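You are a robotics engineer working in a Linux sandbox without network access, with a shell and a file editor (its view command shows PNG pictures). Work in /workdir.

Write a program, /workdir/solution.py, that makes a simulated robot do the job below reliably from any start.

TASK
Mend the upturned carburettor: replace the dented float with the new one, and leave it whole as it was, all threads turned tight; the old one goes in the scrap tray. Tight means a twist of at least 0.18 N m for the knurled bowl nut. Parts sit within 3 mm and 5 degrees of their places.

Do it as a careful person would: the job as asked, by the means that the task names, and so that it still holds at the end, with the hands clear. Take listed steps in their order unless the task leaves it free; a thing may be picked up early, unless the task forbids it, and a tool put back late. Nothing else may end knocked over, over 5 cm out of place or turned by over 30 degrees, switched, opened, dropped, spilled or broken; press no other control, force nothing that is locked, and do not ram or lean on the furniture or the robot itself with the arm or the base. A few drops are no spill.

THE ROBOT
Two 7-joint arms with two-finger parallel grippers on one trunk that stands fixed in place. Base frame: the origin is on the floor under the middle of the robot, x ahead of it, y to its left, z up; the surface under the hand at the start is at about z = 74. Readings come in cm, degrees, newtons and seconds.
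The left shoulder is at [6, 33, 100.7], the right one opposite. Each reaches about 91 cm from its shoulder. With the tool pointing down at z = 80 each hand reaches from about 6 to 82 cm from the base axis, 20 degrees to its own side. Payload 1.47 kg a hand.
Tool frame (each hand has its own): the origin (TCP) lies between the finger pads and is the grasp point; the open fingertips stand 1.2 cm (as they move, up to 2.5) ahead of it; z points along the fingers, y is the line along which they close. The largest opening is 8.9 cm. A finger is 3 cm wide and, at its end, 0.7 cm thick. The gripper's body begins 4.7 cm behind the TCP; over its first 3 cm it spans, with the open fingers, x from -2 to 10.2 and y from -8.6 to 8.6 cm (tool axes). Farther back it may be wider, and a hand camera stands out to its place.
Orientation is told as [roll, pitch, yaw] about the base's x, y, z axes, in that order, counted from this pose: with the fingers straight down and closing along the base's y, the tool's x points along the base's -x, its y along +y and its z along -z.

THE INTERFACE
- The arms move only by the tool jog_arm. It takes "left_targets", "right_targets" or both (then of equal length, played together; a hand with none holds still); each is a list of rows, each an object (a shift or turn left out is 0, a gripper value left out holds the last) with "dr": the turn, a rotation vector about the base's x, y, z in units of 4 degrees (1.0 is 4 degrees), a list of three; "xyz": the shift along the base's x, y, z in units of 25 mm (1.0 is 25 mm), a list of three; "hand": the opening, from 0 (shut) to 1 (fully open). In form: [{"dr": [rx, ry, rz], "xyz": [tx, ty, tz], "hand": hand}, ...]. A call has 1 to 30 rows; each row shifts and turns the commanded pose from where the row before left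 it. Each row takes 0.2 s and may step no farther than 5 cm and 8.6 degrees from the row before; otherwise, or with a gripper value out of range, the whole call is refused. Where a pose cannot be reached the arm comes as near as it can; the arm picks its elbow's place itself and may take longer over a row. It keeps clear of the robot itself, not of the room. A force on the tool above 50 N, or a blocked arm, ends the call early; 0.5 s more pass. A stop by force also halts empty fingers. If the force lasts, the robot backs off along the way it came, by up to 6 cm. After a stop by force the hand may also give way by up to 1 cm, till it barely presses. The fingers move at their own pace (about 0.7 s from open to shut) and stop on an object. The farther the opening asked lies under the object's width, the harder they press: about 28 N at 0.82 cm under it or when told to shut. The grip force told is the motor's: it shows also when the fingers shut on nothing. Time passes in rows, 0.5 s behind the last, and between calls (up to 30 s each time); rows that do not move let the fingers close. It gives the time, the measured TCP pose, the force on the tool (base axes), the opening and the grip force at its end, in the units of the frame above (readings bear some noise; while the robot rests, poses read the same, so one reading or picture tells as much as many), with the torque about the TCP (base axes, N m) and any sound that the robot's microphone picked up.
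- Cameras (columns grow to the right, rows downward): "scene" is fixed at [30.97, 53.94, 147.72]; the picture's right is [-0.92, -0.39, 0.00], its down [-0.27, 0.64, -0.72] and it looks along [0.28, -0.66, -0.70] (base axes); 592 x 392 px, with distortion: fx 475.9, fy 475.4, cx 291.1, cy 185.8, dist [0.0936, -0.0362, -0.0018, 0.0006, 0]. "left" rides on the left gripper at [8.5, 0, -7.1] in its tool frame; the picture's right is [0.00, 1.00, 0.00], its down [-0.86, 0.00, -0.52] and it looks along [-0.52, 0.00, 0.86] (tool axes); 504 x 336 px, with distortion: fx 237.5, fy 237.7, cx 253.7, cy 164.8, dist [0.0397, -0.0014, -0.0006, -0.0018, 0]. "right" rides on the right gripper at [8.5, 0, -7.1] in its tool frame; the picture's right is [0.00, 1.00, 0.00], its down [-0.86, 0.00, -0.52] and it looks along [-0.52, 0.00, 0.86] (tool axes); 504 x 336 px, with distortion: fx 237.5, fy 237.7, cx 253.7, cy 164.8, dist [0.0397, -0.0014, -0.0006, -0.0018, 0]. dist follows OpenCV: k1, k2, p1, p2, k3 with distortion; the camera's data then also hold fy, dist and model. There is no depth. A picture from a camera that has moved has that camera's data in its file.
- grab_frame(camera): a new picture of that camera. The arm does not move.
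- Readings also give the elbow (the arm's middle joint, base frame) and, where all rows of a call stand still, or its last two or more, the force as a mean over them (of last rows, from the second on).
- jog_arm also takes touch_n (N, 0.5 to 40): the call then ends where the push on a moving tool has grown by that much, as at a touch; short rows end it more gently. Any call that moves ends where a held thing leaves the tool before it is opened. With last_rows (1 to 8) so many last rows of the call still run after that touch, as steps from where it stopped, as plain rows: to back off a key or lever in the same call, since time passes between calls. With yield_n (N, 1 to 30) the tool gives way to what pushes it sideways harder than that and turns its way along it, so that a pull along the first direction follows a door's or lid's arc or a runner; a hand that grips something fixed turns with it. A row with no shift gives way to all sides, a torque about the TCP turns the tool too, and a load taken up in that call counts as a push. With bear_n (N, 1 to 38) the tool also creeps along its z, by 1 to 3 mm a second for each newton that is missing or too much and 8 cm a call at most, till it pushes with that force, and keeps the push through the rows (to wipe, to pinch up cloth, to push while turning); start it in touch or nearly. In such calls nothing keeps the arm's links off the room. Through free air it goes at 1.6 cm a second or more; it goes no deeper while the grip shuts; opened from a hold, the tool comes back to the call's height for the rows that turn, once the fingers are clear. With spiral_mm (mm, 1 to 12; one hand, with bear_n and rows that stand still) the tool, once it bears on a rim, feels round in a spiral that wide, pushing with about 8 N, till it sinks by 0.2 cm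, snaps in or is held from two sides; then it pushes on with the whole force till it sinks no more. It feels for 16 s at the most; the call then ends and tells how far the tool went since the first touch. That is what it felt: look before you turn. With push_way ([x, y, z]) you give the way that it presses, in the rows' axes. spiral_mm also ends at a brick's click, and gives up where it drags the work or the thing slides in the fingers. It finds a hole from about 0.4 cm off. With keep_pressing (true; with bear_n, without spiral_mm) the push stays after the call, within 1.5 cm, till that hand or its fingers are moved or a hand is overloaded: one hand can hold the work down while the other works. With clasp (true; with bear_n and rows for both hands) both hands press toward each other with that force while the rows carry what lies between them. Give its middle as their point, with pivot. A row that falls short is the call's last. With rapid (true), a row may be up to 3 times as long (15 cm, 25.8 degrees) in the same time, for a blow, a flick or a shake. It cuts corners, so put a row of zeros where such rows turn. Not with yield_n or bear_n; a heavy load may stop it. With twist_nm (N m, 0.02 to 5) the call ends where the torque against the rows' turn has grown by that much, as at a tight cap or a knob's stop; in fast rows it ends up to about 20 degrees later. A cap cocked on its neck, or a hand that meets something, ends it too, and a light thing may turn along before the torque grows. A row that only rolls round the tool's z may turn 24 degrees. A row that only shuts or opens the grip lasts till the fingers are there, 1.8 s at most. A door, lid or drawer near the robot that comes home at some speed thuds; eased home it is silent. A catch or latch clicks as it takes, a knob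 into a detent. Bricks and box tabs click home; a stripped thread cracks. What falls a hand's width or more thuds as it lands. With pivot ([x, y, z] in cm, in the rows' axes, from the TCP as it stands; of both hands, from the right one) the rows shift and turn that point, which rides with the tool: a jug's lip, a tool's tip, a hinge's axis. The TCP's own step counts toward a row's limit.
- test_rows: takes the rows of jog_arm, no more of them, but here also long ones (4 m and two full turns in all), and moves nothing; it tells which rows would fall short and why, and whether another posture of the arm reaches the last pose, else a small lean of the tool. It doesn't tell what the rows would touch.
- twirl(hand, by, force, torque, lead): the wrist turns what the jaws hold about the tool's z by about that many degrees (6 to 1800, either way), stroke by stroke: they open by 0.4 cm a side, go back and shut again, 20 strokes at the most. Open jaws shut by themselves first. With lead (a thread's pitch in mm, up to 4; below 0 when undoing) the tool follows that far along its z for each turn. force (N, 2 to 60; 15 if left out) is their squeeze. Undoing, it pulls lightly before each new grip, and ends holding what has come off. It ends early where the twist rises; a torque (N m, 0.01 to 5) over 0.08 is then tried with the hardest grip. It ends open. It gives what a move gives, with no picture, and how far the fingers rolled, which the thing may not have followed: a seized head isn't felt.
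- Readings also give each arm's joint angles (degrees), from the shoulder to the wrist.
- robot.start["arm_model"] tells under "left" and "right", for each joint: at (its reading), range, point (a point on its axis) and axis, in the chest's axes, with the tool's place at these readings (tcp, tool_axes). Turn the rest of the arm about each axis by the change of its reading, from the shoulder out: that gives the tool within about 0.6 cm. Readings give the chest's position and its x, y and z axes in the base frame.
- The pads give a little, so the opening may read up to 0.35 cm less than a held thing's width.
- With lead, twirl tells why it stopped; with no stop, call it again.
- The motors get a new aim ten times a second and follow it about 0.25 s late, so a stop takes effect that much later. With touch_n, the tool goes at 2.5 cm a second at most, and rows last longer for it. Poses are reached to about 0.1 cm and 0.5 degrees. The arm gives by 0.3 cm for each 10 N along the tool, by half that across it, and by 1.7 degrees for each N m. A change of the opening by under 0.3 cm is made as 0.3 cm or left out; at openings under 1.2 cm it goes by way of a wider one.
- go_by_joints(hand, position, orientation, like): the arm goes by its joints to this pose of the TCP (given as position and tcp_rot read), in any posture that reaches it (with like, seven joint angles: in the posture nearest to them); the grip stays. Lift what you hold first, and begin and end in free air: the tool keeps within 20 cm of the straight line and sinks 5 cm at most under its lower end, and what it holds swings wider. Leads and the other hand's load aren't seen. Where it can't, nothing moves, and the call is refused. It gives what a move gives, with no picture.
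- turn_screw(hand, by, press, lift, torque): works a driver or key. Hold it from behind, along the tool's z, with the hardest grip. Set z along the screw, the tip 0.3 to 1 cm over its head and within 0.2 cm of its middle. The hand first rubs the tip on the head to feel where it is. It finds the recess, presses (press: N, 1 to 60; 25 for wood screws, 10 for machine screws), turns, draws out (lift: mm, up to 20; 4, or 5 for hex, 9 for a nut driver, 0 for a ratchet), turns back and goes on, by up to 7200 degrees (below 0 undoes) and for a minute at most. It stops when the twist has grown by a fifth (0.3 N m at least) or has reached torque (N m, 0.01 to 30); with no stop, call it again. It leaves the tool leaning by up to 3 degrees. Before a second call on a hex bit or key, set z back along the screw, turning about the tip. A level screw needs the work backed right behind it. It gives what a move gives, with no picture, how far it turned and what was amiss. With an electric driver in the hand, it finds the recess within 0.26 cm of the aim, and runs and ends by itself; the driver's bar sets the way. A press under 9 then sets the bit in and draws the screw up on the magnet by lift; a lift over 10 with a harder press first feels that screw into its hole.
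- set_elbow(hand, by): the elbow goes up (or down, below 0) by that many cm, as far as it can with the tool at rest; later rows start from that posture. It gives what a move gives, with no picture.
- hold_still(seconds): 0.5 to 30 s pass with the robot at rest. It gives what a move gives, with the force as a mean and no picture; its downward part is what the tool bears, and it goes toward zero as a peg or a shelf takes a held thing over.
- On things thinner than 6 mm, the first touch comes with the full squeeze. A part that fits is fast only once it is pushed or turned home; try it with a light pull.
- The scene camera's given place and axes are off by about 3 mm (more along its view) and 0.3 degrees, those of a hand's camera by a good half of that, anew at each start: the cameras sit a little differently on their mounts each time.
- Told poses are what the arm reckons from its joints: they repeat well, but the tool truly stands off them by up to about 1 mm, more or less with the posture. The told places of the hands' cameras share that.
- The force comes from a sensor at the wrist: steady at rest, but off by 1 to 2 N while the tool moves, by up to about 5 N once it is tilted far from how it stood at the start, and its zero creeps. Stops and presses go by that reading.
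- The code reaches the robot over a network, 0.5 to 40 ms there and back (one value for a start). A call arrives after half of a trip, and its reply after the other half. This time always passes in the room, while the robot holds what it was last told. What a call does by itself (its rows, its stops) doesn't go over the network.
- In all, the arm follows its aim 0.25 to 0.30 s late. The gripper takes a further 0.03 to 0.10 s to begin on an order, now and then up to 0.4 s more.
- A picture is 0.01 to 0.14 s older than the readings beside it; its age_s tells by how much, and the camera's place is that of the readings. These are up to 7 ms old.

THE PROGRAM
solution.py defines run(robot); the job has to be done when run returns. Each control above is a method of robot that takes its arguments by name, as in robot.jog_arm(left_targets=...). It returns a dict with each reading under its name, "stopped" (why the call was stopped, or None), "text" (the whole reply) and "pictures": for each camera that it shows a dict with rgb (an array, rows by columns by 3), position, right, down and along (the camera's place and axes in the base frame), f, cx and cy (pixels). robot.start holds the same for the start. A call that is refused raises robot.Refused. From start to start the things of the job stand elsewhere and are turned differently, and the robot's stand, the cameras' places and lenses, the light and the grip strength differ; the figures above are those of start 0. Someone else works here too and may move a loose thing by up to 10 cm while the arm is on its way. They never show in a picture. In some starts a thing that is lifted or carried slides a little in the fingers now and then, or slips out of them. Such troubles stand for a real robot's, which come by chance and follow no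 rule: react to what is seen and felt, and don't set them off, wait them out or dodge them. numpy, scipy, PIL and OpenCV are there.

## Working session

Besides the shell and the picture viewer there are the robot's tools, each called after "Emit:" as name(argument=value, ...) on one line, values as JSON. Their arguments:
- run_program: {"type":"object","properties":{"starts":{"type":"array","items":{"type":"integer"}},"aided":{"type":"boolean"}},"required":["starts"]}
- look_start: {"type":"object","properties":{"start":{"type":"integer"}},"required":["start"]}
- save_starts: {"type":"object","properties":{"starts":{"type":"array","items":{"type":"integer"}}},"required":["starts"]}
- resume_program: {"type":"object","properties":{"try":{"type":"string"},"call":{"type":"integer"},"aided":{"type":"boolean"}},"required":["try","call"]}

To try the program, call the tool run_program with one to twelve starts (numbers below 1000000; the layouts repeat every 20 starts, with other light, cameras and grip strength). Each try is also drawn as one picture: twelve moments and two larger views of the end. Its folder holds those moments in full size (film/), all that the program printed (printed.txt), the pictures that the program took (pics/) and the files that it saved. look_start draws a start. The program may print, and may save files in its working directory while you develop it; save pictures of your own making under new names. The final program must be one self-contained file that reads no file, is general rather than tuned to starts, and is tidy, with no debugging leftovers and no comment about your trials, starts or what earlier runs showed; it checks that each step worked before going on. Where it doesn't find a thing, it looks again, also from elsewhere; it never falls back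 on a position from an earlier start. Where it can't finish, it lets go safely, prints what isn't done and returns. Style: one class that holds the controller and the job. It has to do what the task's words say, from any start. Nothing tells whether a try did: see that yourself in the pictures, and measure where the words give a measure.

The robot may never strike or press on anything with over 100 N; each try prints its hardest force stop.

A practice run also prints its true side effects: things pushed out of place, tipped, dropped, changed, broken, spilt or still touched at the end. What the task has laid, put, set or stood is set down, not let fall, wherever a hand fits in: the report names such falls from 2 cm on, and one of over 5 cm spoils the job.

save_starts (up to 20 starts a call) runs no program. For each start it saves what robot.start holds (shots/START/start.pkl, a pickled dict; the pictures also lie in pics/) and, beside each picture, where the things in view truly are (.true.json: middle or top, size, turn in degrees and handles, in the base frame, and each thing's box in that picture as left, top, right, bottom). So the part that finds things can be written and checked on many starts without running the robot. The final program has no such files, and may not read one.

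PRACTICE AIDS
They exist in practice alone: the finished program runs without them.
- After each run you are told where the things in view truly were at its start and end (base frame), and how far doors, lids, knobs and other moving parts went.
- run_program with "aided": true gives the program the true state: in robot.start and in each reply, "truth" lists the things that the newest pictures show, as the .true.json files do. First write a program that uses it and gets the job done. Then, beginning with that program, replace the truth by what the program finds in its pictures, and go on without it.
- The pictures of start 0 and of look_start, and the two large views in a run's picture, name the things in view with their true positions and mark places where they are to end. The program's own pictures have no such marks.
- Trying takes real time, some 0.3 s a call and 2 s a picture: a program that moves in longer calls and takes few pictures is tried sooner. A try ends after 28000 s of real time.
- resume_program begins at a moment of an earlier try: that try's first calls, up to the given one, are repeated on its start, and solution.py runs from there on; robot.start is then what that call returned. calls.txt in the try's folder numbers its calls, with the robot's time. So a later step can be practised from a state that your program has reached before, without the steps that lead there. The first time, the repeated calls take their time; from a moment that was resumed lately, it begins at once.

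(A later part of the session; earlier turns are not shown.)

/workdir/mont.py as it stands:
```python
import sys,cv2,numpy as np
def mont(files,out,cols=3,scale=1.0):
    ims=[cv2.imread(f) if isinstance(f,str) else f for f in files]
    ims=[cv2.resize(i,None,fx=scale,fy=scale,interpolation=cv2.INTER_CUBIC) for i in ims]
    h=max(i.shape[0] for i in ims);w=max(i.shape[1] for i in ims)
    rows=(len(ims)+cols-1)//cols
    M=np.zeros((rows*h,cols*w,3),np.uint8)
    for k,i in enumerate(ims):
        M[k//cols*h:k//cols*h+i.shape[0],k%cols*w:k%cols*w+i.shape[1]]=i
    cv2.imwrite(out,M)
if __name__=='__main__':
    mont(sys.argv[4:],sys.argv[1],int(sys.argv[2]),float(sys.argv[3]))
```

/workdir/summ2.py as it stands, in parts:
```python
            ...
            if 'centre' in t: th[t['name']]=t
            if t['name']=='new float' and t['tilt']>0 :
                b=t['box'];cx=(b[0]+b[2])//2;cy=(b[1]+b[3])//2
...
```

View /workdir/v/a.png

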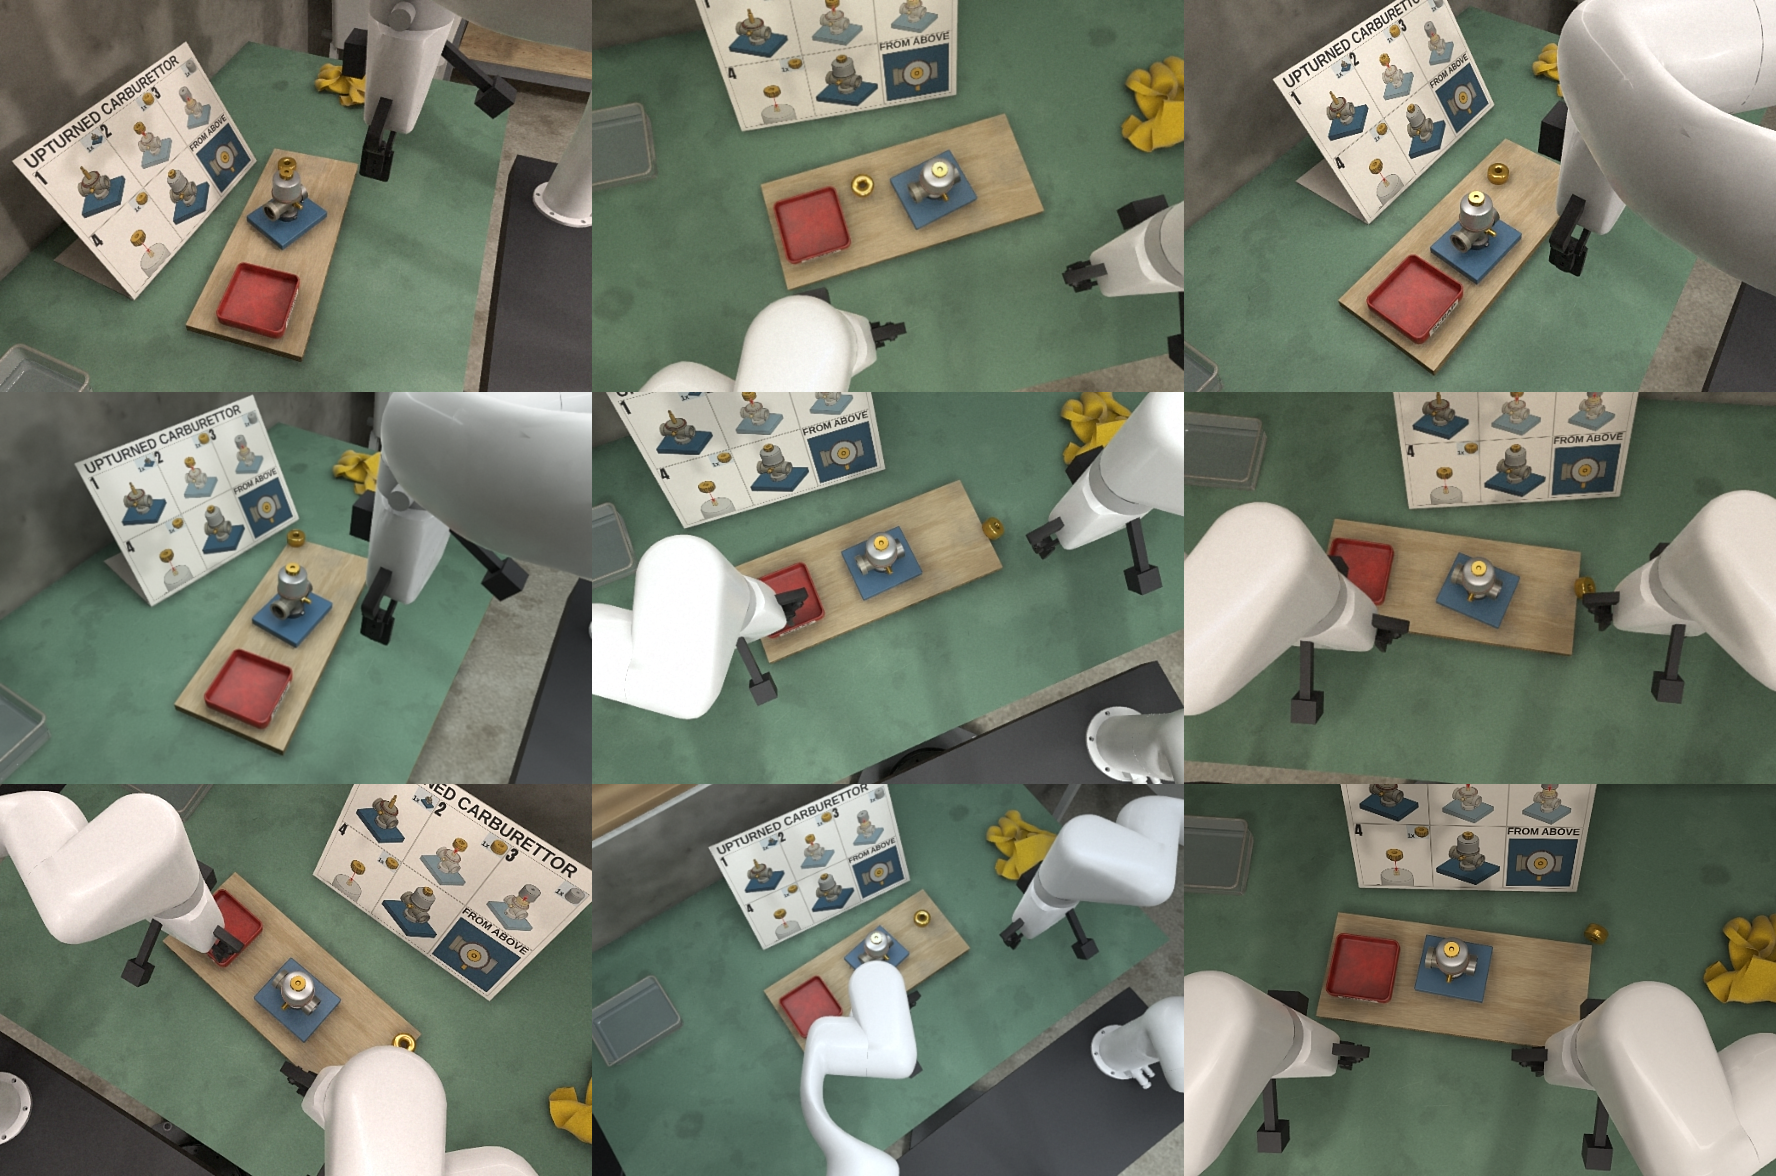

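View /workdir/v/b.png

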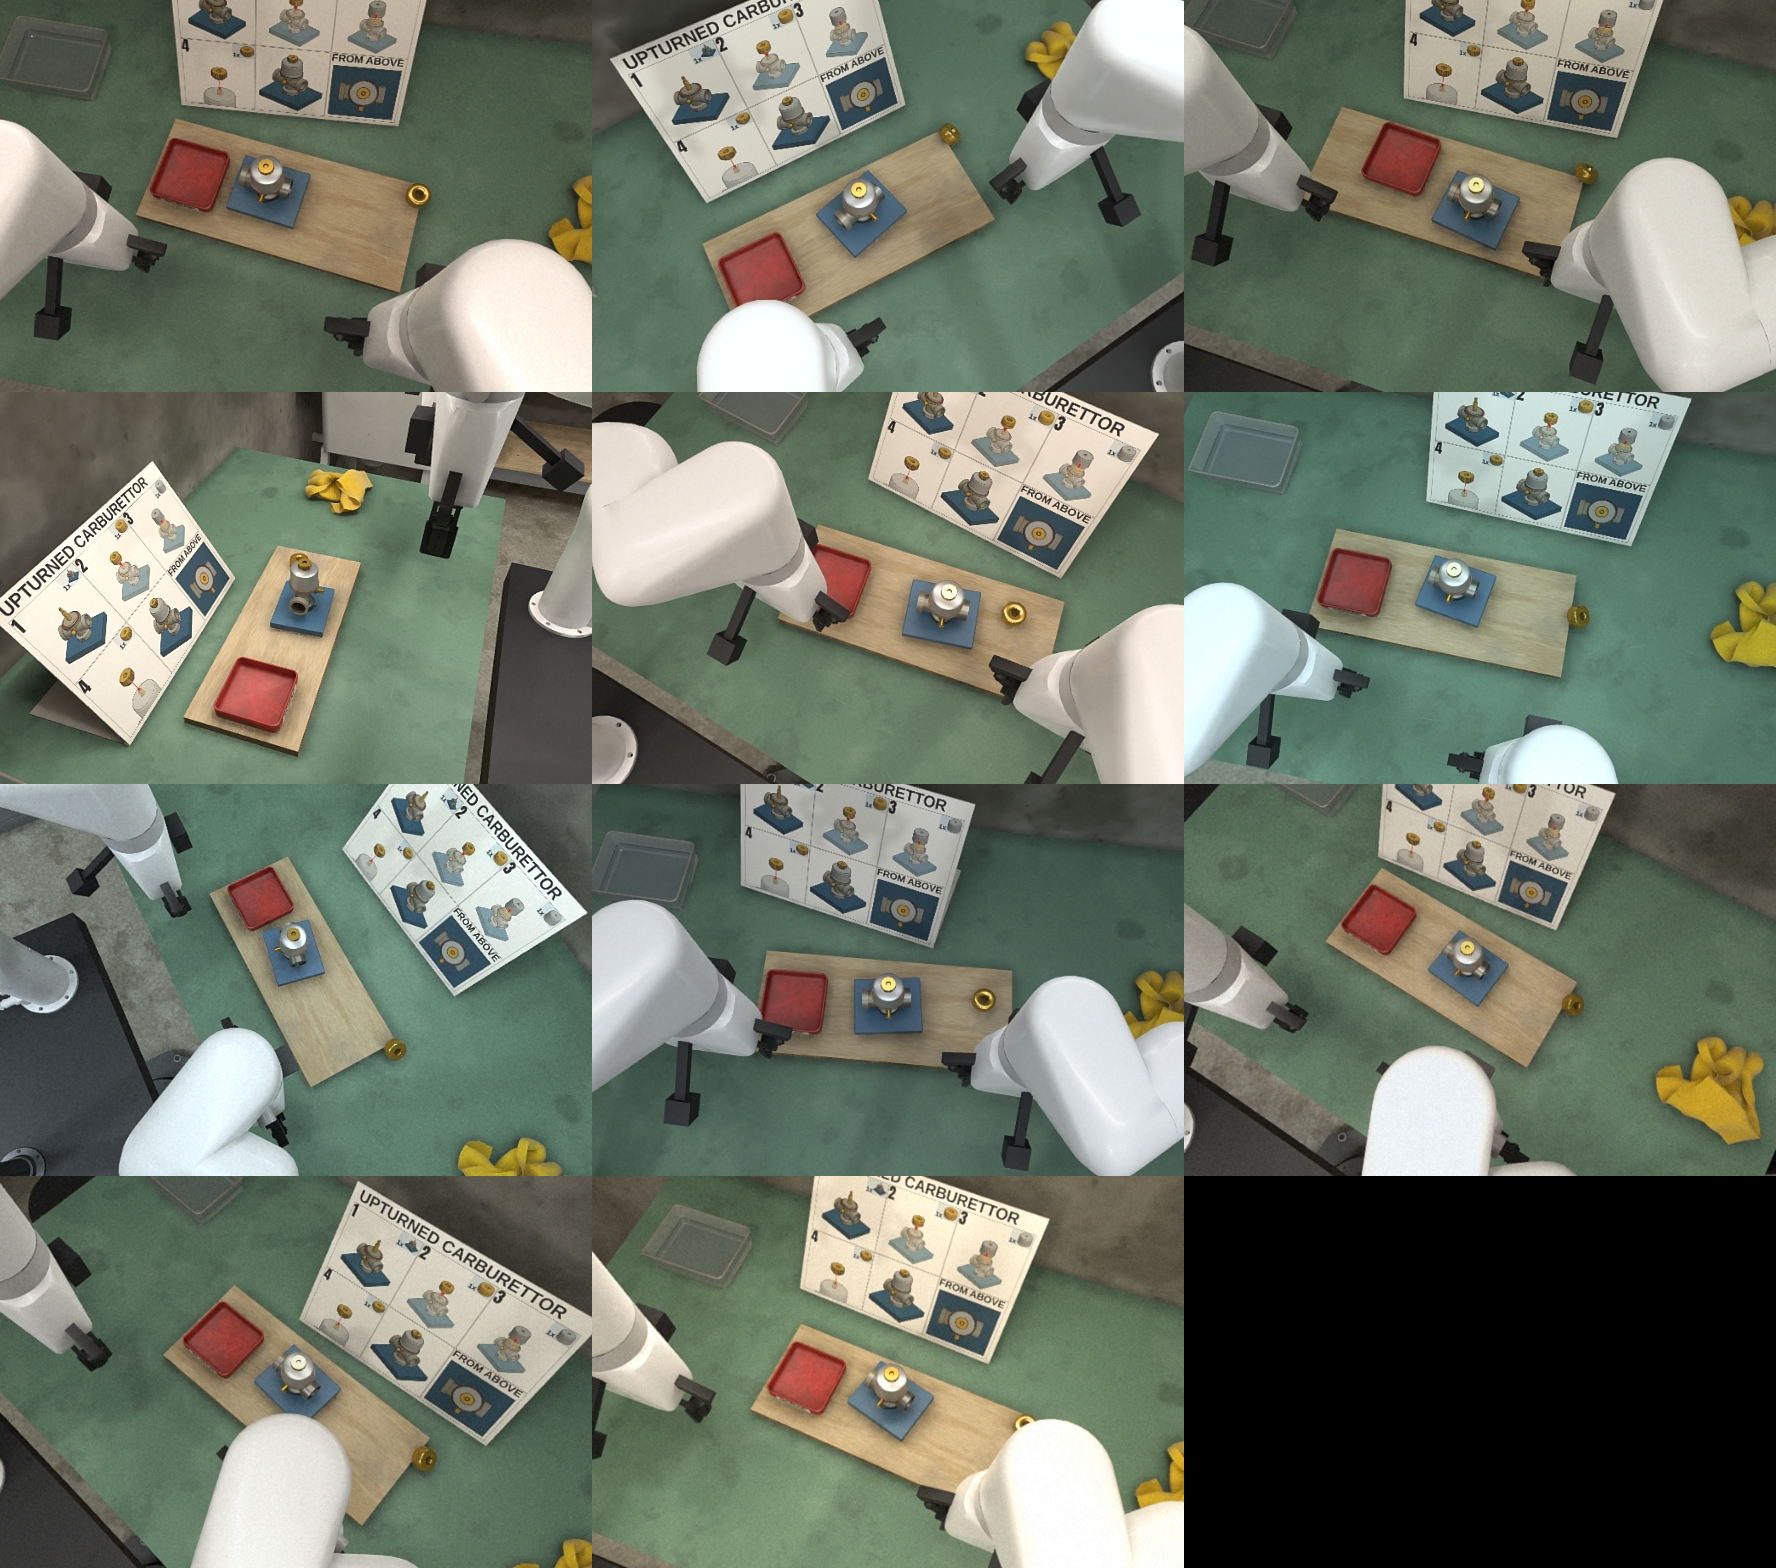

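```bash
cd /workdir; sed -i "s/and t\['tilt'\]>0 :/and t.get('tilt',0)>0 and 'box' in t:/; s/, {c:(st\['pictures'\].*$/)/" summ2.py; python3 summ2.py; cat shots/4/pics/000_right.true.json
```

```text
0 0 -48.0 [17.4  5. ] carb [2.9 0.5] tray [-16.9  -0.6]
1 0 -16.0 [-6.1  3.8] carb [ 5.9 -0.6] tray [-16.8  -0.5]
2 0 42.0 [13.7  4.8] carb [-2.2 -1.8] tray [-16.8  -0.6]
3 0 -70.0 [22.7  8.4] carb [ 1.6 -0.2] tray [-16.8  -0.5]
4 38 41.0 [25.6 -2.4] carb [ 2.5 -0.6] tray [-16.8  -0.4]
5 45 -75.0 [25.3  2.7] carb [ 5.6 -0.7] tray [-16.8  -0.4]
6 0 -156.0 [22.8  6. ] carb [ 3.1 -1. ] tray [-16.7  -0.6]
7 0 -90.0 [18.6  2.9] carb [3.4 1.2] tray [-16.8  -0.4]
8 90 61.0 [24.5 12.2] carb [-0.7  1.7] tray [-16.8  -0.6]
9 0 -56.0 [23.2  7.5] carb [-2.5  0.5] tray [-16.9  -0.6]
10 48 4.0 [25.3  8.1] carb [3.2 1.7] tray [-16.7  -0.5]
11 45 -148.0 [23.9 11.1] carb [ 7.1 -2.2] tray [-8.7  2.7]
12 0 -86.0 [18.5  2.9] carb [ 5.4 -2.1] tray None
13 0 -141.0 [15.7  4.4] carb [3.7 0.1] tray [-16.8  -0.6]
14 40 21.0 [25.4  1.7] carb [2.1 1.8] tray [-16.8  -0.5]
15 42 144.0 [25.5  8.9] carb [-2.5  0.1] tray [-16.8  -0.4]
16 0 -87.0 [18.5  3.1] carb [0.6 0.3] tray [-16.8  -0.7]
17 39 -38.0 [25.4  5.3] carb [4.  0.5] tray [-16.8  -0.5]
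19 0 14.0 [23.4  7.5] carb [-0.7  2. ] tray [-16.8  -0.7]
{"time_s": 0.0, "things": [{"name": "upturned carburettor", "centre": [52.9, -6.5, 82.2], "size": [12.5, 10.5, 12.8], "yaw": -88.0, "tilt": 0, "foot_top_z": [75.8, 88.6], "box": [321, 133, 396, 199]}, {"name": "new float", "centre": [51.1, -29.6, 76.0], "size": [4.2, 4.2, 2.2], "yaw": 41.0, "tilt": 38, "foot_top_z": [73.3, 78.7], "box": [230, 138, 251, 161]}, {"name": "float bowl", "centre": [52.9, -6.5, 85.8], "size": [5.4, 5.4, 3.6], "yaw": -88.0, "tilt": 0, "foot_top_z": [84.0, 87.6], "box": [354, 166, 396, 204]}, {"name": "knurled bowl nut", "centre": [52.9, -6.5, 88.3], "size": [2.6, 2.6, 1.4], "yaw": -88.0, "tilt": 0, "foot_top_z": [87.6, 89.0], "box": [373, 188, 393, 204]}, {"name": "scrap tray", "top": [53.1, 12.8, 76.2], "size": [10.9, 10.9], "yaw": -90.0}, {"name": "scrap tray", "centre": [53.1, 12.8, 77.1], "size": [11.5, 11.5, 2.6], "yaw": -90.0, "tilt": 0, "foot_top_z": [75.8, 78.4], "box": [415, 131, 507, 188]}, {"name": "carburettor board", "centre": [53.5, -4.0, 74.9], "size": [48.0, 20.0, 1.8], "yaw": -90.0, "tilt": 0, "foot_top_z": [74.0, 75.8], "box": [248, 106, 517, 199]}]}
```

View /workdir/v/a.png

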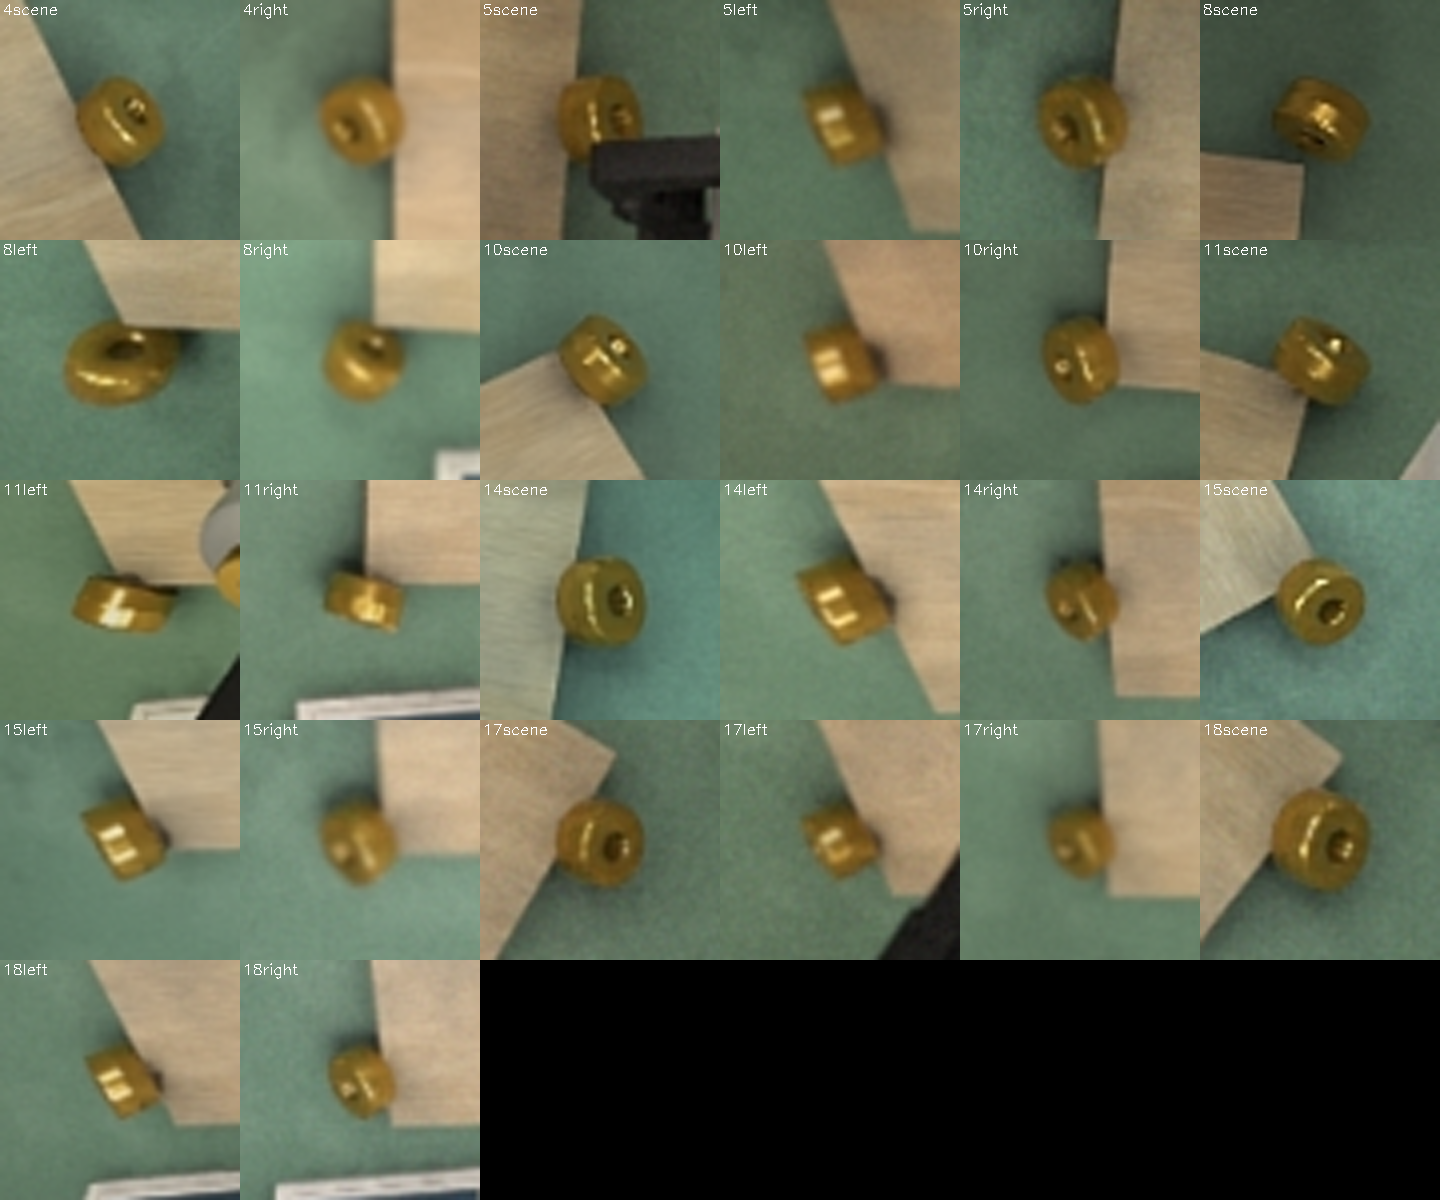

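```bash
cd /workdir; cat > base.py <<'E'
import numpy as np, cv2, json
from scipy.spatial.transform import Rotation as Rot
R0=np.diag([-1.,1.,-1.])
def yawR(y): return Rot.from_euler('z',y,degrees=True).as_matrix()@R0
class B:
    def __init__(s,robot):
        s.r=robot; s.st=dict(robot.start); s.truth={}; s.upd(robot.start)
    def upd(s,o,show=False):
        s.st.update(o)
        for t in o.get('truth',[]) or []:
            if 'centre' in t: s.truth[t['name']]=t
        if show: print('>>',' | '.join(l for l in o['text'].split('\n') if not any(k in l for k in ('chest','elbow','left_','truth'))), list(o.get('pictures',{}) or {}))
        return o
    def pos(s,h): return np.array(s.st[h+'_position'],float)
    def rot(s,h): return Rot.from_euler('xyz',s.st[h+'_tcp_rot'],degrees=True).as_matrix()@R0
    def jog(s,h,rows,show=False,**k): return s.upd(s.r.jog_arm(**{h+'_targets':rows},**k),show)
    def move(s,h,p=None,R=None,w=None,step=3.,show=False,**k):
        d=np.zeros(3) if p is None else np.array(p,float)-s.pos(h)
        rv=np.zeros(3) if R is None else Rot.from_matrix(R@s.rot(h).T).as_rotvec(degrees=True)
        n=int(max(1,np.ceil(np.linalg.norm(d)/step),np.ceil(np.linalg.norm(rv)/8)))
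        row={'xyz':(d/n/2.5).tolist(),'dr':(rv/n/4).tolist()}
        if w is not None: row['hand']=min(1,w/8.9)
        while n>0:
            o=s.jog(h,[row]*min(n,30),show,**k); n-=30
            if o['stopped']: break
        return o
    def grip(s,h,w,show=True): return s.jog(h,[{'hand':min(1,w/8.9)},{},{}],show)
    def pic(s,c): return s.upd(s.r.grab_frame(camera=c))['pictures'][c]
    def T(s,n): return np.array(s.truth[n]['centre'],float)
E
cat > e1.py <<'E'
def run(robot):
    b=B(robot);h='right'
    print(type(robot.start['truth']))
    n=b.T('knurled bowl nut')
    b.move('left',[35,32,110])
    b.move(h,n+[-3,0,12],yawR(0),show=True); b.pic(h); b.pic('scene')
    b.move(h,n+[0,0,4],yawR(0),show=True); b.pic(h)
    for y in (-60,60,120,0):
        b.move(h,n+[0,0,4],yawR(y),show=True); b.pic(h)
    for w in (6,4,2.6,0,4): b.grip(h,w); b.pic(h)
    b.move(h,n+[0,0,0],yawR(0),step=.3,touch_n=3,show=True); b.pic(h)
    b.move(h,b.pos(h)+[0,0,.4],show=True)
    b.grip(h,2.0); b.pic(h)
    o=b.upd(robot.twirl(hand=h,by=-1800,force=30,lead=-1.0),True); b.pic(h)
    print(o.keys())
    print(b.truth)
E
cat base.py e1.py > solution.py
```

```text
(no output)
```

Emit:
run_program(starts=[0], aided=true)

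```text
start 0: the program ran to its end; ended at 89 s after 31 calls; force stops 0; side effects: none; picture: runs/002_start0/film.png
truly, at the start (base frame, cm): upturned carburettor middle [57.0, -5.1, 82.2], turned -113.0 degrees; new float middle [63.0, -19.1, 76.9], turned -48.0 degrees; float bowl middle [57.0, -5.1, 85.8], turned -113.0 degrees; knurled bowl nut middle [57.0, -5.1, 88.3], turned -113.0 degrees; scrap tray top [53.8, 14.4, 76.2], turned -84.0 degrees; scrap tray middle [53.8, 14.4, 77.1], turned -84.0 degrees; carburettor board middle [56.2, -2.3, 74.9], turned -84.0 degrees
truly, at the end (base frame, cm): upturned carburettor middle [57.1, -5.1, 82.2], turned -113.0 degrees; new float middle [63.0, -19.1, 76.9], turned -48.0 degrees; float bowl middle [57.0, -5.1, 85.8], turned -113.0 degrees; knurled bowl nut middle [57.1, -5.1, 88.6], turned -72.0 degrees; scrap tray top [53.8, 14.4, 76.2], turned -84.0 degrees; carburettor board middle [56.2, -2.3, 74.9], turned -84.0 degrees; scrap tray middle [53.8, 14.4, 77.1], turned -84.0 degrees; carburettor leaflet middle [82.7, -0.4, 87.3], turned -95.0 degrees
: [-0.01, -0.01, 0.0] | right_width: 4.0 | right_finger_force: 0.0 | right_joint angles: [-21.2, 88.1, 109.7, 88.7, -88.5, 110.0, -111.9] | right joints allow a turn about the tool's z of: [290.0, -60.0] []
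>> time: 27.0 | right_position: [57.07, -5.01, 90.47] | right_tcp_rot: [-0.1, 0.1, 0.0] | right_wrist_force: [-0.4, 2.5, 0.1] | right_mean force: [-0.09, 1.78, 0.11] | right_moment: [0.01, -0.02, -0.03] | right_width: 2.55 | right_finger_force: 16.3 | right_joint angles: [-21.2, 88.2, 109.7, 88.7, -88.5, 109.9, -111.9] | right joints allow a turn about the tool's z of: [290.0, -60.0] []
>> time: 88.8 | right_position: [56.91, -5.06, 90.7] | right_tcp_rot: [-0.2, -0.5, 39.9] | right_wrist_force: [-0.2, -0.2, 0.0] | right_mean force: [-0.22, -0.2, -0.04] | right_moment: [0.02, -0.02, 0.0] | right_width: 3.87 | right_finger_force: 0.1 | right_joint angles: [-22.7, 47.9, 71.9, 92.6, -47.3, 74.5, -163.0] | fingers rolled: -760.0 | strokes: 5 []
dict_keys(['stopped', 'text', 'time', 'left_position', 'left_tcp_rot', 'left_wrist_force', 'left_mean force', 'left_moment', 'left_width', 'left_finger_force', 'left_joint angles', 'left_elbow', 'right_position', 'right_tcp_rot', 'right_wrist_force', 'right_mean force', 'right_moment', 'right_width', 'right_finger_force', 'right_joint angles', 'right_elbow', 'chest position', 'chest axes', 'fingers rolled', 'strokes', 'truth', 'pictures'])
{'upturned carburettor': {'name': 'upturned carburettor', 'centre': [57.1, -5.1, 82.2], 'size': [12.5, 10.5, 12.8], 'yaw': -113.0, 'tilt': 0, 'foot_top_z': [75.8, 88.6]}, 'new float': {'name': 'new float', 'centre': [63.0, -19.1, 76.9], 'size': [4.2, 4.2, 2.2], 'yaw': -48.0, 'tilt': 0, 'foot_top_z': [75.8, 78.0]}, 'float bowl': {'name': 'float bowl', 'centre': [57.0, -5.1, 85.8], 'size': [5.4, 5.4, 3.6], 'yaw': -113.0, 'tilt': 0, 'foot_top_z': [84.0, 87.6]}, 'knurled bowl nut': {'name': 'knurled bowl nut', 'centre': [57.1, -5.1, 88.6], 'size': [2.6, 2.6, 1.4], 'yaw': -72.0, 'tilt': 0, 'foot_top_z': [87.9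, 89.3]}, 'scrap tray': {'name': 'scrap tray', 'centre': [53.8, 14.4, 77.1], 'size': [11.5, 11.5, 2.6], 'yaw': -84.0, 'tilt': 0, 'foot_top_z': [75.8, 78.4]}, 'carburettor board': {'name': 'carburettor board', 'centre': [56.2, -2.3, 74.9], 'size': [48.0, 20.0, 1.8], 'yaw': -84.0, 'tilt': 0, 'foot_top_z': [74.0, 75.8]}, 'carburettor leaflet': {'name': 'carburettor leaflet', 'centre': [82.7, -0.4, 87.3], 'size': [42.0, 19.3, 26.5], 'yaw': -95.0, 'tilt': 0, 'foot_top_z': [74.0, 100.5]}}
```

```bash
cd /workdir/runs/002_start0; ls . pics film; cut -c1-420 printed.txt | head -16; cut -c1-150 calls.txt | tail -8; cd ../..; python3 mont.py v/a.png 3 1 runs/002_start0/pics/*right.png
```

```text
.:
calls.txt
film
film.png
pics
printed.txt
solution.py

film:
00_0s.png
01_5s.png
02_5s.png
03_12s.png
04_12s.png
05_18s.png
06_18s.png
07_25s.png
08_25s.png
09_89s.png
10_89s.png
11_89s.png

pics:
000_left.json
000_left.png
000_right.json
000_right.png
000_scene.json
000_scene.png
003_right.json
003_right.png
004_scene.json
004_scene.png
006_right.json
006_right.png
008_right.json
008_right.png
011_right.json
011_right.png
013_right.json
013_right.png
015_right.json
015_right.png
017_right.json
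017_right.png
020_right.json
020_right.png
022_right.json
022_right.png
024_right.json
024_right.png
026_right.json
026_right.png
029_right.json
029_right.png
032_right.json
032_right.png
035_right.json
035_right.png
<class 'list'>
>> time: 4.5 | right_position: [54.04, -5.06, 100.37] | right_tcp_rot: [0.0, 0.1, 0.0] | right_wrist_force: [0.2, -0.1, 0.3] | right_moment: [0.0, 0.0, 0.0] | right_width: 8.89 | right_finger_force: 0.1 | right_joint angles: [78.3, 26.9, -61.0, 90.1, 23.9, 77.4, -165.5] | right joints allow a turn about the tool's z of: [360.0, -10.0] []
>> time: 5.8 | right_position: [57.01, -5.18, 92.31] | right_tcp_rot: [0.1, 0.1, 0.0] | right_wrist_force: [0.1, -0.2, 0.2] | right_moment: [0.03, 0.02, 0.01] | right_width: 8.89 | right_finger_force: 0.0 | right_joint angles: [71.3, 35.3, -55.5, 92.0, 30.7, 69.3, -170.5] | right joints allow a turn about the tool's z of: [360.0, -10.0] []
>> time: 7.9 | right_position: [57.0, -5.02, 92.27] | right_tcp_rot: [0.0, -0.1, -60.2] | right_wrist_force: [0.2, 0.2, 0.3] | right_moment: [-0.03, 0.02, 0.0] | right_width: 8.89 | right_finger_force: 0.0 | right_joint angles: [76.9, 41.7, -65.5, 91.1, 39.1, 73.1, -114.8] | right joints allow a turn about the tool's z of: [300.0, -70.0] []
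>> time: 11.7 | right_position: [57.14, -5.25, 92.45] | right_tcp_rot: [-0.4, -0.6, 60.2] | right_wrist_force: [0.0, 0.4, -0.1] | right_moment: [-0.04, 0.02, 0.01] | right_width: 8.89 | right_finger_force: 0.0 | right_joint angles: [-25.6, 68.1, 93.6, 89.0, -68.6, 93.2, -175.4] | right joints allow a turn about the tool's z of: [360.0, 0.0] []
>> time: 12.6 | right_position: [56.8, -5.18, 92.2] | right_tcp_rot: [0.0, -0.1, 63.7] | right_wrist_force: [0.0, -0.2, -0.2] | right_moment: [0.02, 0.01, -0.01] | right_width: 8.89 | right_finger_force: 0.1 | right_joint angles: [-20.6, 88.0, 112.2, 88.2, -88.5, 112.2, -175.4] | right hand out of reach, approached as far as the arm can: row 1 (row 1: joint 7 at its end (1 is at the shoulder); short by 0.1 cm and 4.0
>> time: 14.8 | right_position: [57.05, -5.13, 92.27] | right_tcp_rot: [-0.3, 0.1, -0.1] | right_wrist_force: [0.0, -0.1, 0.0] | right_moment: [0.01, 0.0, 0.0] | right_width: 8.89 | right_finger_force: 0.0 | right_joint angles: [-20.2, 87.2, 111.7, 87.1, -88.2, 112.0, -112.1] | right joints allow a turn about the tool's z of: [290.0, -60.0] []
>> time: 16.3 | right_position: [57.06, -5.14, 92.27] | right_tcp_rot: [-0.2, 0.1, 0.0] | right_wrist_force: [0.1, -0.1, 0.1] | right_mean force: [0.05, -0.06, 0.1] | right_moment: [0.01, 0.0, -0.01] | right_width: 6.01 | right_finger_force: 0.1 | right_joint angles: [-20.2, 87.2, 111.7, 87.1, -88.2, 112.0, -112.2] | right joints allow a turn about the tool's z of: [290.0, -60.0] []
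>> time: 17.7 | right_position: [57.06, -5.14, 92.27] | right_tcp_rot: [-0.2, 0.1, 0.0] | right_wrist_force: [0.1, 0.0, 0.1] | right_mean force: [0.06, -0.04, 0.1] | right_moment: [-0.01, 0.0, 0.0] | right_width: 4.0 | right_finger_force: 0.0 | right_joint angles: [-20.2, 87.2, 111.7, 87.1, -88.2, 112.0, -112.2] | right joints allow a turn about the tool's z of: [290.0, -60.0] []
>> time: 19.1 | right_position: [57.06, -5.14, 92.27] | right_tcp_rot: [-0.2, 0.1, 0.0] | right_wrist_force: [0.2, -0.1, 0.1] | right_mean force: [0.1, -0.02, 0.1] | right_moment: [0.0, 0.02, 0.0] | right_width: 2.6 | right_finger_force: 0.1 | right_joint angles: [-20.2, 87.2, 111.7, 87.1, -88.2, 112.0, -112.2] | right joints allow a turn about the tool's z of: [290.0, -60.0] []
>> time: 20.5 | right_position: [57.06, -5.14, 92.27] | right_tcp_rot: [-0.2, 0.1, 0.0] | right_wrist_force: [0.0, 0.0, 0.1] | right_mean force: [0.08, -0.02, 0.1] | right_moment: [-0.02, 0.0, 0.0] | right_width: 0.0 | right_finger_force: 22.7 | right_joint angles: [-20.2, 87.2, 111.7, 87.1, -88.2, 112.0, -112.2] | right joints allow a turn about the tool's z of: [290.0, -60.0] []
>> time: 22.1 | right_position: [57.06, -5.14, 92.27] | right_tcp_rot: [-0.2, 0.1, 0.0] | right_wrist_force: [0.0, 0.0, 0.1] | right_mean force: [0.06, -0.02, 0.12] | right_moment: [-0.02, 0.0, 0.0] | right_width: 4.0 | right_finger_force: 0.1 | right_joint angles: [-20.2, 87.2, 111.7, 87.1, -88.2, 112.0, -112.2] | right joints allow a turn about the tool's z of: [290.0, -60.0] []
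>> time: 24.6 | right_position: [57.04, -5.07, 90.06] | right_tcp_rot: [-0.2, 0.1, 0.0] | right_wrist_force: [0.2, -0.1, 0.8] | right_moment: [-0.01, -0.01, 0.0] | right_width: 4.0 | right_finger_force: 0.0 | right_joint angles: [-21.4, 88.6, 109.5, 89.0, -88.9, 109.8, -111.9] | right joints allow a turn about the tool's z of: [290.0, -60.0] | stopped in row 10 (right hand): the force on the tool changed by as much a
>> time: 25.4 | right_position: [57.04, -5.08, 90.46] | right_tcp_rot: [-0.3, 0.1, 0.0] | right_wrist_force: [0.0, 0.0, 0.0] | right_moment: [-0.01, -0.01, 0.0] | right_width: 4.0 | right_finger_force: 0.0 | right_joint angles: [-21.2, 88.1, 109.7, 88.7, -88.5, 110.0, -111.9] | right joints allow a turn about the tool's z of: [290.0, -60.0] []
>> time: 27.0 | right_position: [57.07, -5.01, 90.47] | right_tcp_rot: [-0.1, 0.1, 0.0] | right_wrist_force: [-0.4, 2.5, 0.1] | right_mean force: [-0.09, 1.78, 0.11] | right_moment: [0.01, -0.02, -0.03] | right_width: 2.55 | right_finger_force: 16.3 | right_joint angles: [-21.2, 88.2, 109.7, 88.7, -88.5, 109.9, -111.9] | right joints allow a turn about the tool's z of: [290.0, -60.0] []
>> time: 88.8 | right_position: [56.91, -5.06, 90.7] | right_tcp_rot: [-0.2, -0.5, 39.9] | right_wrist_force: [-0.2, -0.2, 0.0] | right_mean force: [-0.22, -0.2, -0.04] | right_moment: [0.02, -0.02, 0.0] | right_width: 3.87 | right_finger_force: 0.1 | right_joint angles: [-22.7, 47.9, 71.9, 92.6, -47.3, 74.5, -163.0] | fingers rolled: -760.0 | strokes: 5 []
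24 22.1 s grab_frame
25 24.6 s jog_arm
26 24.7 s grab_frame
27 25.4 s jog_arm
28 27.0 s jog_arm
29 27.0 s grab_frame
30 88.8 s twirl
31 88.8 s grab_frame
```

View /workdir/v/a.png

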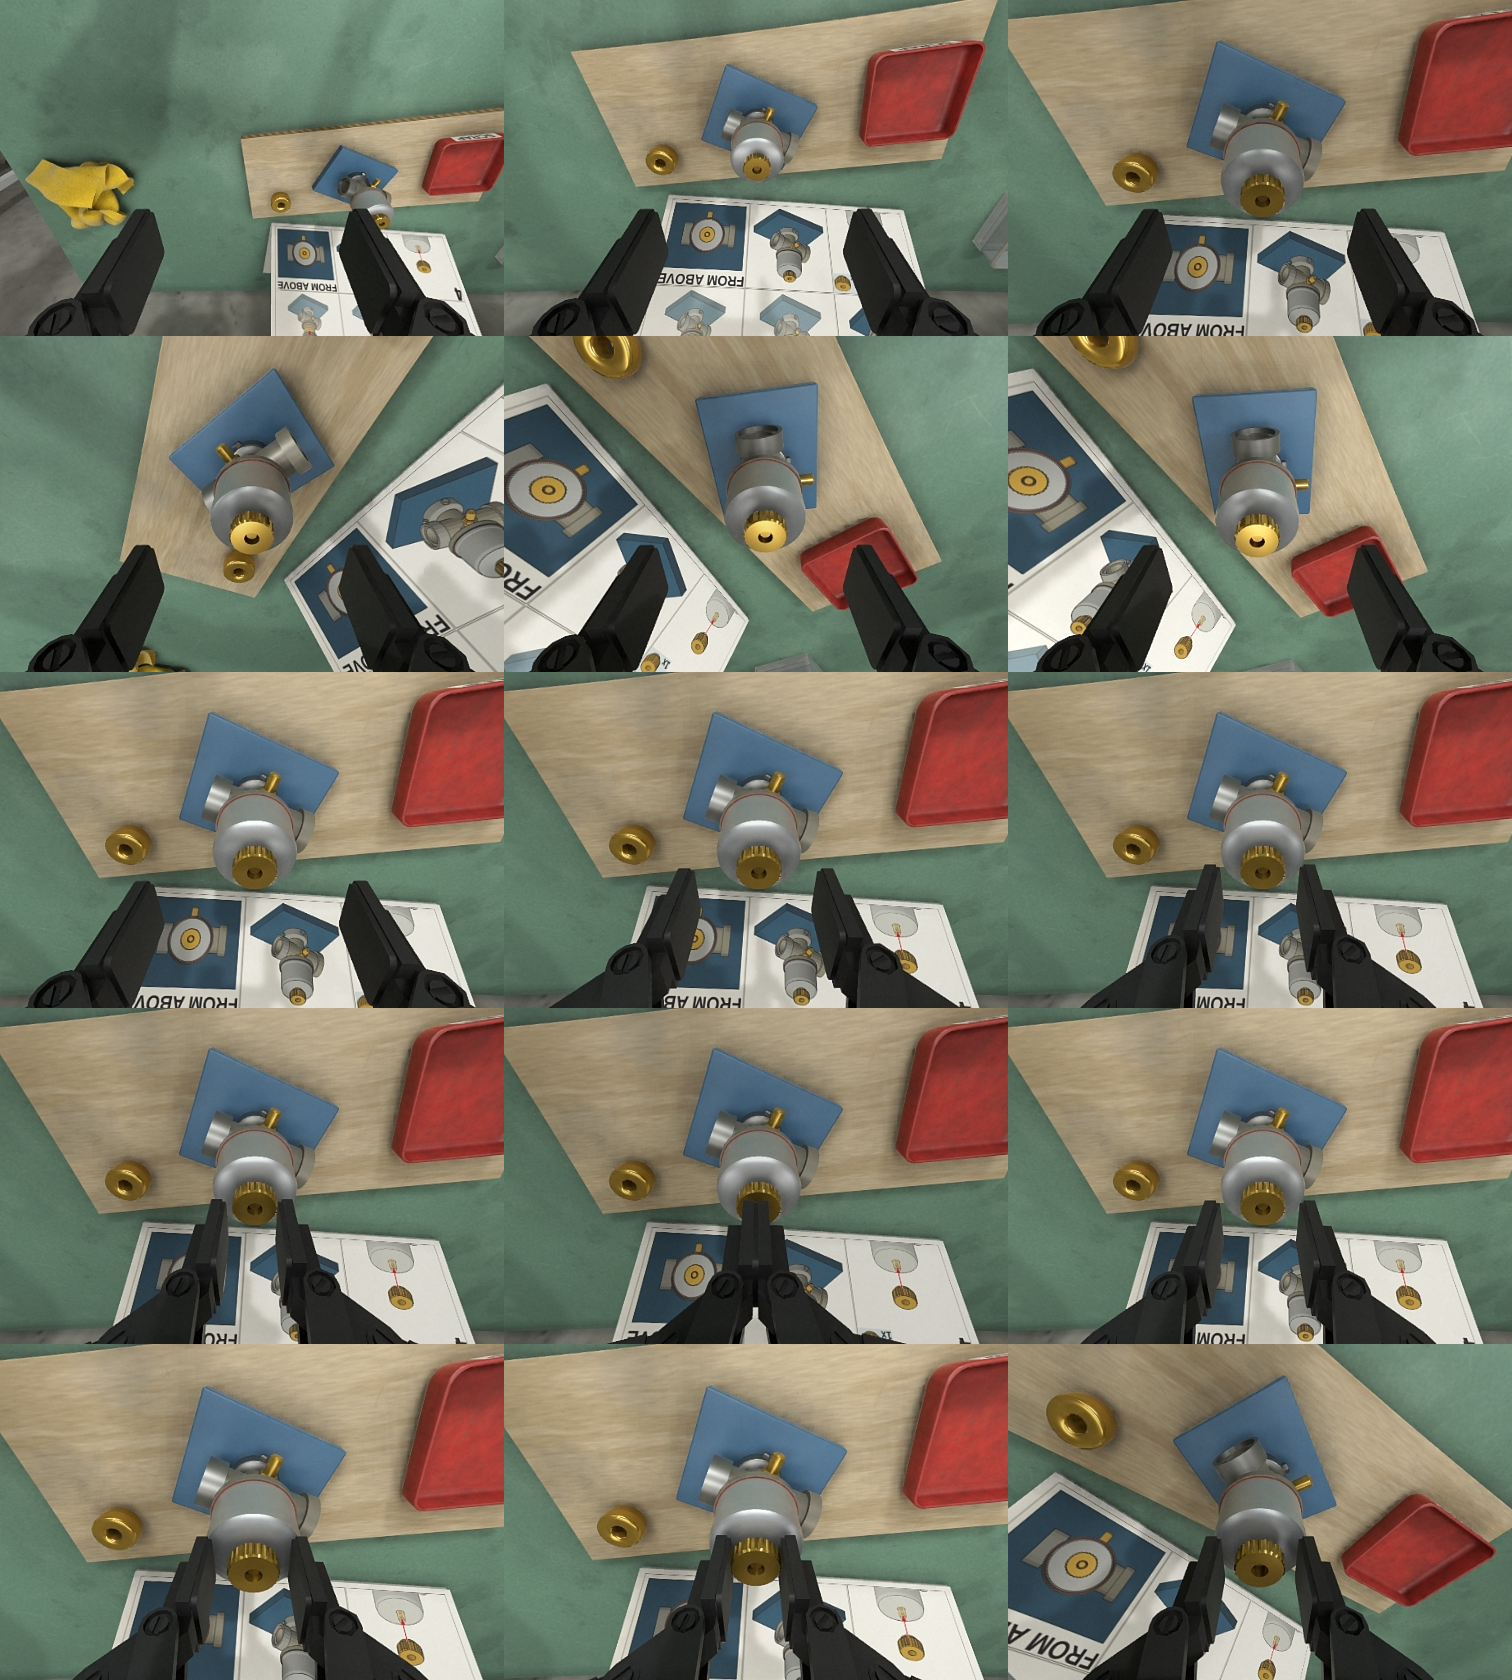

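```bash
cd /workdir; python3 - <<'E'
s=open('base.py').read()
s=s.replace("""print('>>',' | '.join(l for l in o['text'].split('\\n') if not any(k in l for k in ('chest','elbow','left_','truth'))), list(o.get('pictures',{}) or {}))""",
"""print('>>',' | '.join(l.replace('right_','') for l in o['text'].split('\\n') if not any(k in l for k in ('chest','elbow','left_','truth','joint angles','joints allow'))))""")
s+='''    def tt(s,*ns):
        for k,t in s.truth.items():
            if any(n in k for n in ns): print('   T',k,t['centre'],t['size'],t['yaw'],t['tilt'],t['foot_top_z'])
'''
open('base.py','w').write(s)
E
cat > e1.py <<'E'
def run(robot):
    b=B(robot);h='right'
    for i in range(4):
        o=b.upd(robot.twirl(hand=h,by=-1800,force=20,lead=-1.25),True); b.pic(h); b.tt('nut','upturned')
        if o['right_width']<3: break
    b.move(h,b.pos(h)+[0,0,3],step=.3,show=True); b.pic(h); b.tt('nut')
    b.move(h,None,yawR(-30))
    b.move(h,[50,-22,93]); b.move(h,[50,-22,80]); b.move(h,[50,-22,77],step=.15,touch_n=2,show=True); b.pic(h); b.tt('nut')
    b.grip(h,4); b.move(h,[50,-22,84]); b.pic(h); b.tt('nut');b.move(h,[50,-22,95],w=7.5)
    c=b.T('float bowl')
    b.move(h,c+[0,0,7]); b.pic(h)
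    b.move(h,c+[0,0,1.0],step=.5,touch_n=3,show=True); b.grip(h,5.0); b.pic(h)
    b.move(h,c+[0,0,9],step=.5,show=True); b.pic(h); b.pic('scene'); b.tt('float','upt')
    b.move(h,[42,-15,95]); b.move(h,[42,-15,79]); b.move(h,[42,-15,76],step=.15,touch_n=2,show=True); b.grip(h,7.5); b.move(h,[42,-15,85]); b.pic(h); b.move(h,[42,-15,95])
    b.move(h,c+[0,0,7]); b.pic(h); b.tt('float','upt')
    b.move(h,c+[-5,3,6]); b.pic(h)
E
cat base.py e1.py > solution.py
```

```text
(no output)
```

Emit:
resume_program(try="002_start0", call=31, aided=true)

```text
start 0: the program ran to its end; ended at 351 s after 38 calls; force stops 0; side effects: none; picture: runs/003_start0/film.png
truly, at the start (base frame, cm): upturned carburettor middle [57.0, -5.1, 82.2], turned -113.0 degrees; new float middle [63.0, -19.1, 76.9], turned -48.0 degrees; float bowl middle [57.0, -5.1, 85.8], turned -113.0 degrees; knurled bowl nut middle [57.0, -5.1, 88.3], turned -113.0 degrees; scrap tray top [53.8, 14.4, 76.2], turned -84.0 degrees; scrap tray middle [53.8, 14.4, 77.1], turned -84.0 degrees; carburettor board middle [56.2, -2.3, 74.9], turned -84.0 degrees
truly, at the end (base frame, cm): upturned carburettor middle [57.1, -5.1, 82.2], turned -113.0 degrees; new float middle [63.0, -19.1, 76.9], turned -48.0 degrees; float bowl middle [42.0, -15.1, 75.8], turned -109.0 degrees; knurled bowl nut middle [50.1, -22.1, 76.5], turned 105.0 degrees; dented float middle [57.1, -5.2, 85.5], turned -113.0 degrees; scrap tray top [53.8, 14.4, 76.2], turned -84.0 degrees; carburettor board middle [56.2, -2.3, 74.9], turned -84.0 degrees; scrap tray middle [53.8, 14.4, 77.1], turned -84.0 degrees; carburettor leaflet middle [82.7, -0.4, 87.3], turned -95.0 degrees
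, -5.1, 92.6] [2.6, 2.6, 1.4] 14.0 1 [91.9, 93.3]
>> time: 321.8 | position: [50.05, -22.0, 79.17] | tcp_rot: [-0.1, -0.1, -29.9] | wrist_force: [-0.1, 0.1, 0.2] | moment: [-0.04, -0.04, 0.01] | width: 2.53 | finger_force: 27.9 | stopped in row 8 (right hand): the force on the tool changed by as much as was asked; the commanded pose now lies on the row's line, as far along as the tool got
   T knurled bowl nut [50.1, -22.1, 76.5] [2.6, 2.6, 1.4] 105.0 0 [75.8, 77.2]
>> time: 323.2 | position: [50.05, -22.0, 79.17] | tcp_rot: [-0.1, -0.1, -29.9] | wrist_force: [-0.2, 0.0, -0.1] | mean force: [-0.15, 0.05, -0.01] | moment: [-0.02, -0.04, 0.01] | width: 4.05 | finger_force: 0.0
   T knurled bowl nut [50.1, -22.1, 76.5] [2.6, 2.6, 1.4] 105.0 0 [75.8, 77.2]
>> time: 330.6 | position: [57.06, -5.08, 86.82] | tcp_rot: [-0.1, -0.2, -29.9] | wrist_force: [0.0, -0.1, 0.0] | moment: [-0.02, -0.01, 0.03] | width: 7.52 | finger_force: 0.0
>> time: 332.5 | position: [57.05, -5.08, 86.77] | tcp_rot: [0.0, -0.2, -29.9] | wrist_force: [-0.1, 0.2, -0.2] | mean force: [-0.04, 0.2, -0.17] | moment: [-0.06, -0.02, 0.01] | width: 5.37 | finger_force: 10.9
>> time: 336.5 | position: [57.01, -5.08, 94.83] | tcp_rot: [0.0, -0.2, -29.9] | wrist_force: [-0.2, 0.2, -0.8] | moment: [-0.06, -0.03, 0.02] | width: 5.37 | finger_force: 11.0
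   T upturned carburettor [57.1, -5.1, 82.2] [12.5, 10.5, 12.8] -113.0 0 [75.8, 88.6]
   T new float [63.0, -19.1, 76.9] [4.2, 4.2, 2.2] -48.0 0 [75.8, 78.0]
   T float bowl [57.1, -5.1, 93.9] [5.4, 5.4, 3.6] -113.0 0 [92.1, 95.7]
   T dented float [57.1, -5.2, 85.5] [4.2, 4.2, 2.2] -113.0 0 [84.4, 86.6]
>> time: 344.0 | position: [41.98, -15.08, 76.8] | tcp_rot: [-0.1, -0.2, -29.9] | wrist_force: [-0.3, -0.1, 0.2] | moment: [-0.04, -0.04, 0.02] | width: 5.28 | finger_force: 9.6 | stopped in row 16 (right hand): the force on the tool changed by as much as was asked; the commanded pose now lies on the row's line, as far along as the tool got
>> time: 345.3 | position: [41.98, -15.08, 76.81] | tcp_rot: [-0.1, -0.2, -29.9] | wrist_force: [-0.1, 0.1, -0.2] | mean force: [-0.13, 0.13, -0.23] | moment: [-0.04, -0.03, 0.01] | width: 7.44 | finger_force: 0.1
   T upturned carburettor [57.1, -5.1, 82.2] [12.5, 10.5, 12.8] -113.0 0 [75.8, 88.6]
   T new float [63.0, -19.1, 76.9] [4.2, 4.2, 2.2] -48.0 0 [75.8, 78.0]
   T float bowl [42.0, -15.1, 75.8] [5.4, 5.4, 3.6] -109.0 0 [74.0, 77.6]
   T dented float [57.1, -5.2, 85.5] [4.2, 4.2, 2.2] -113.0 0 [84.4, 86.6]
```

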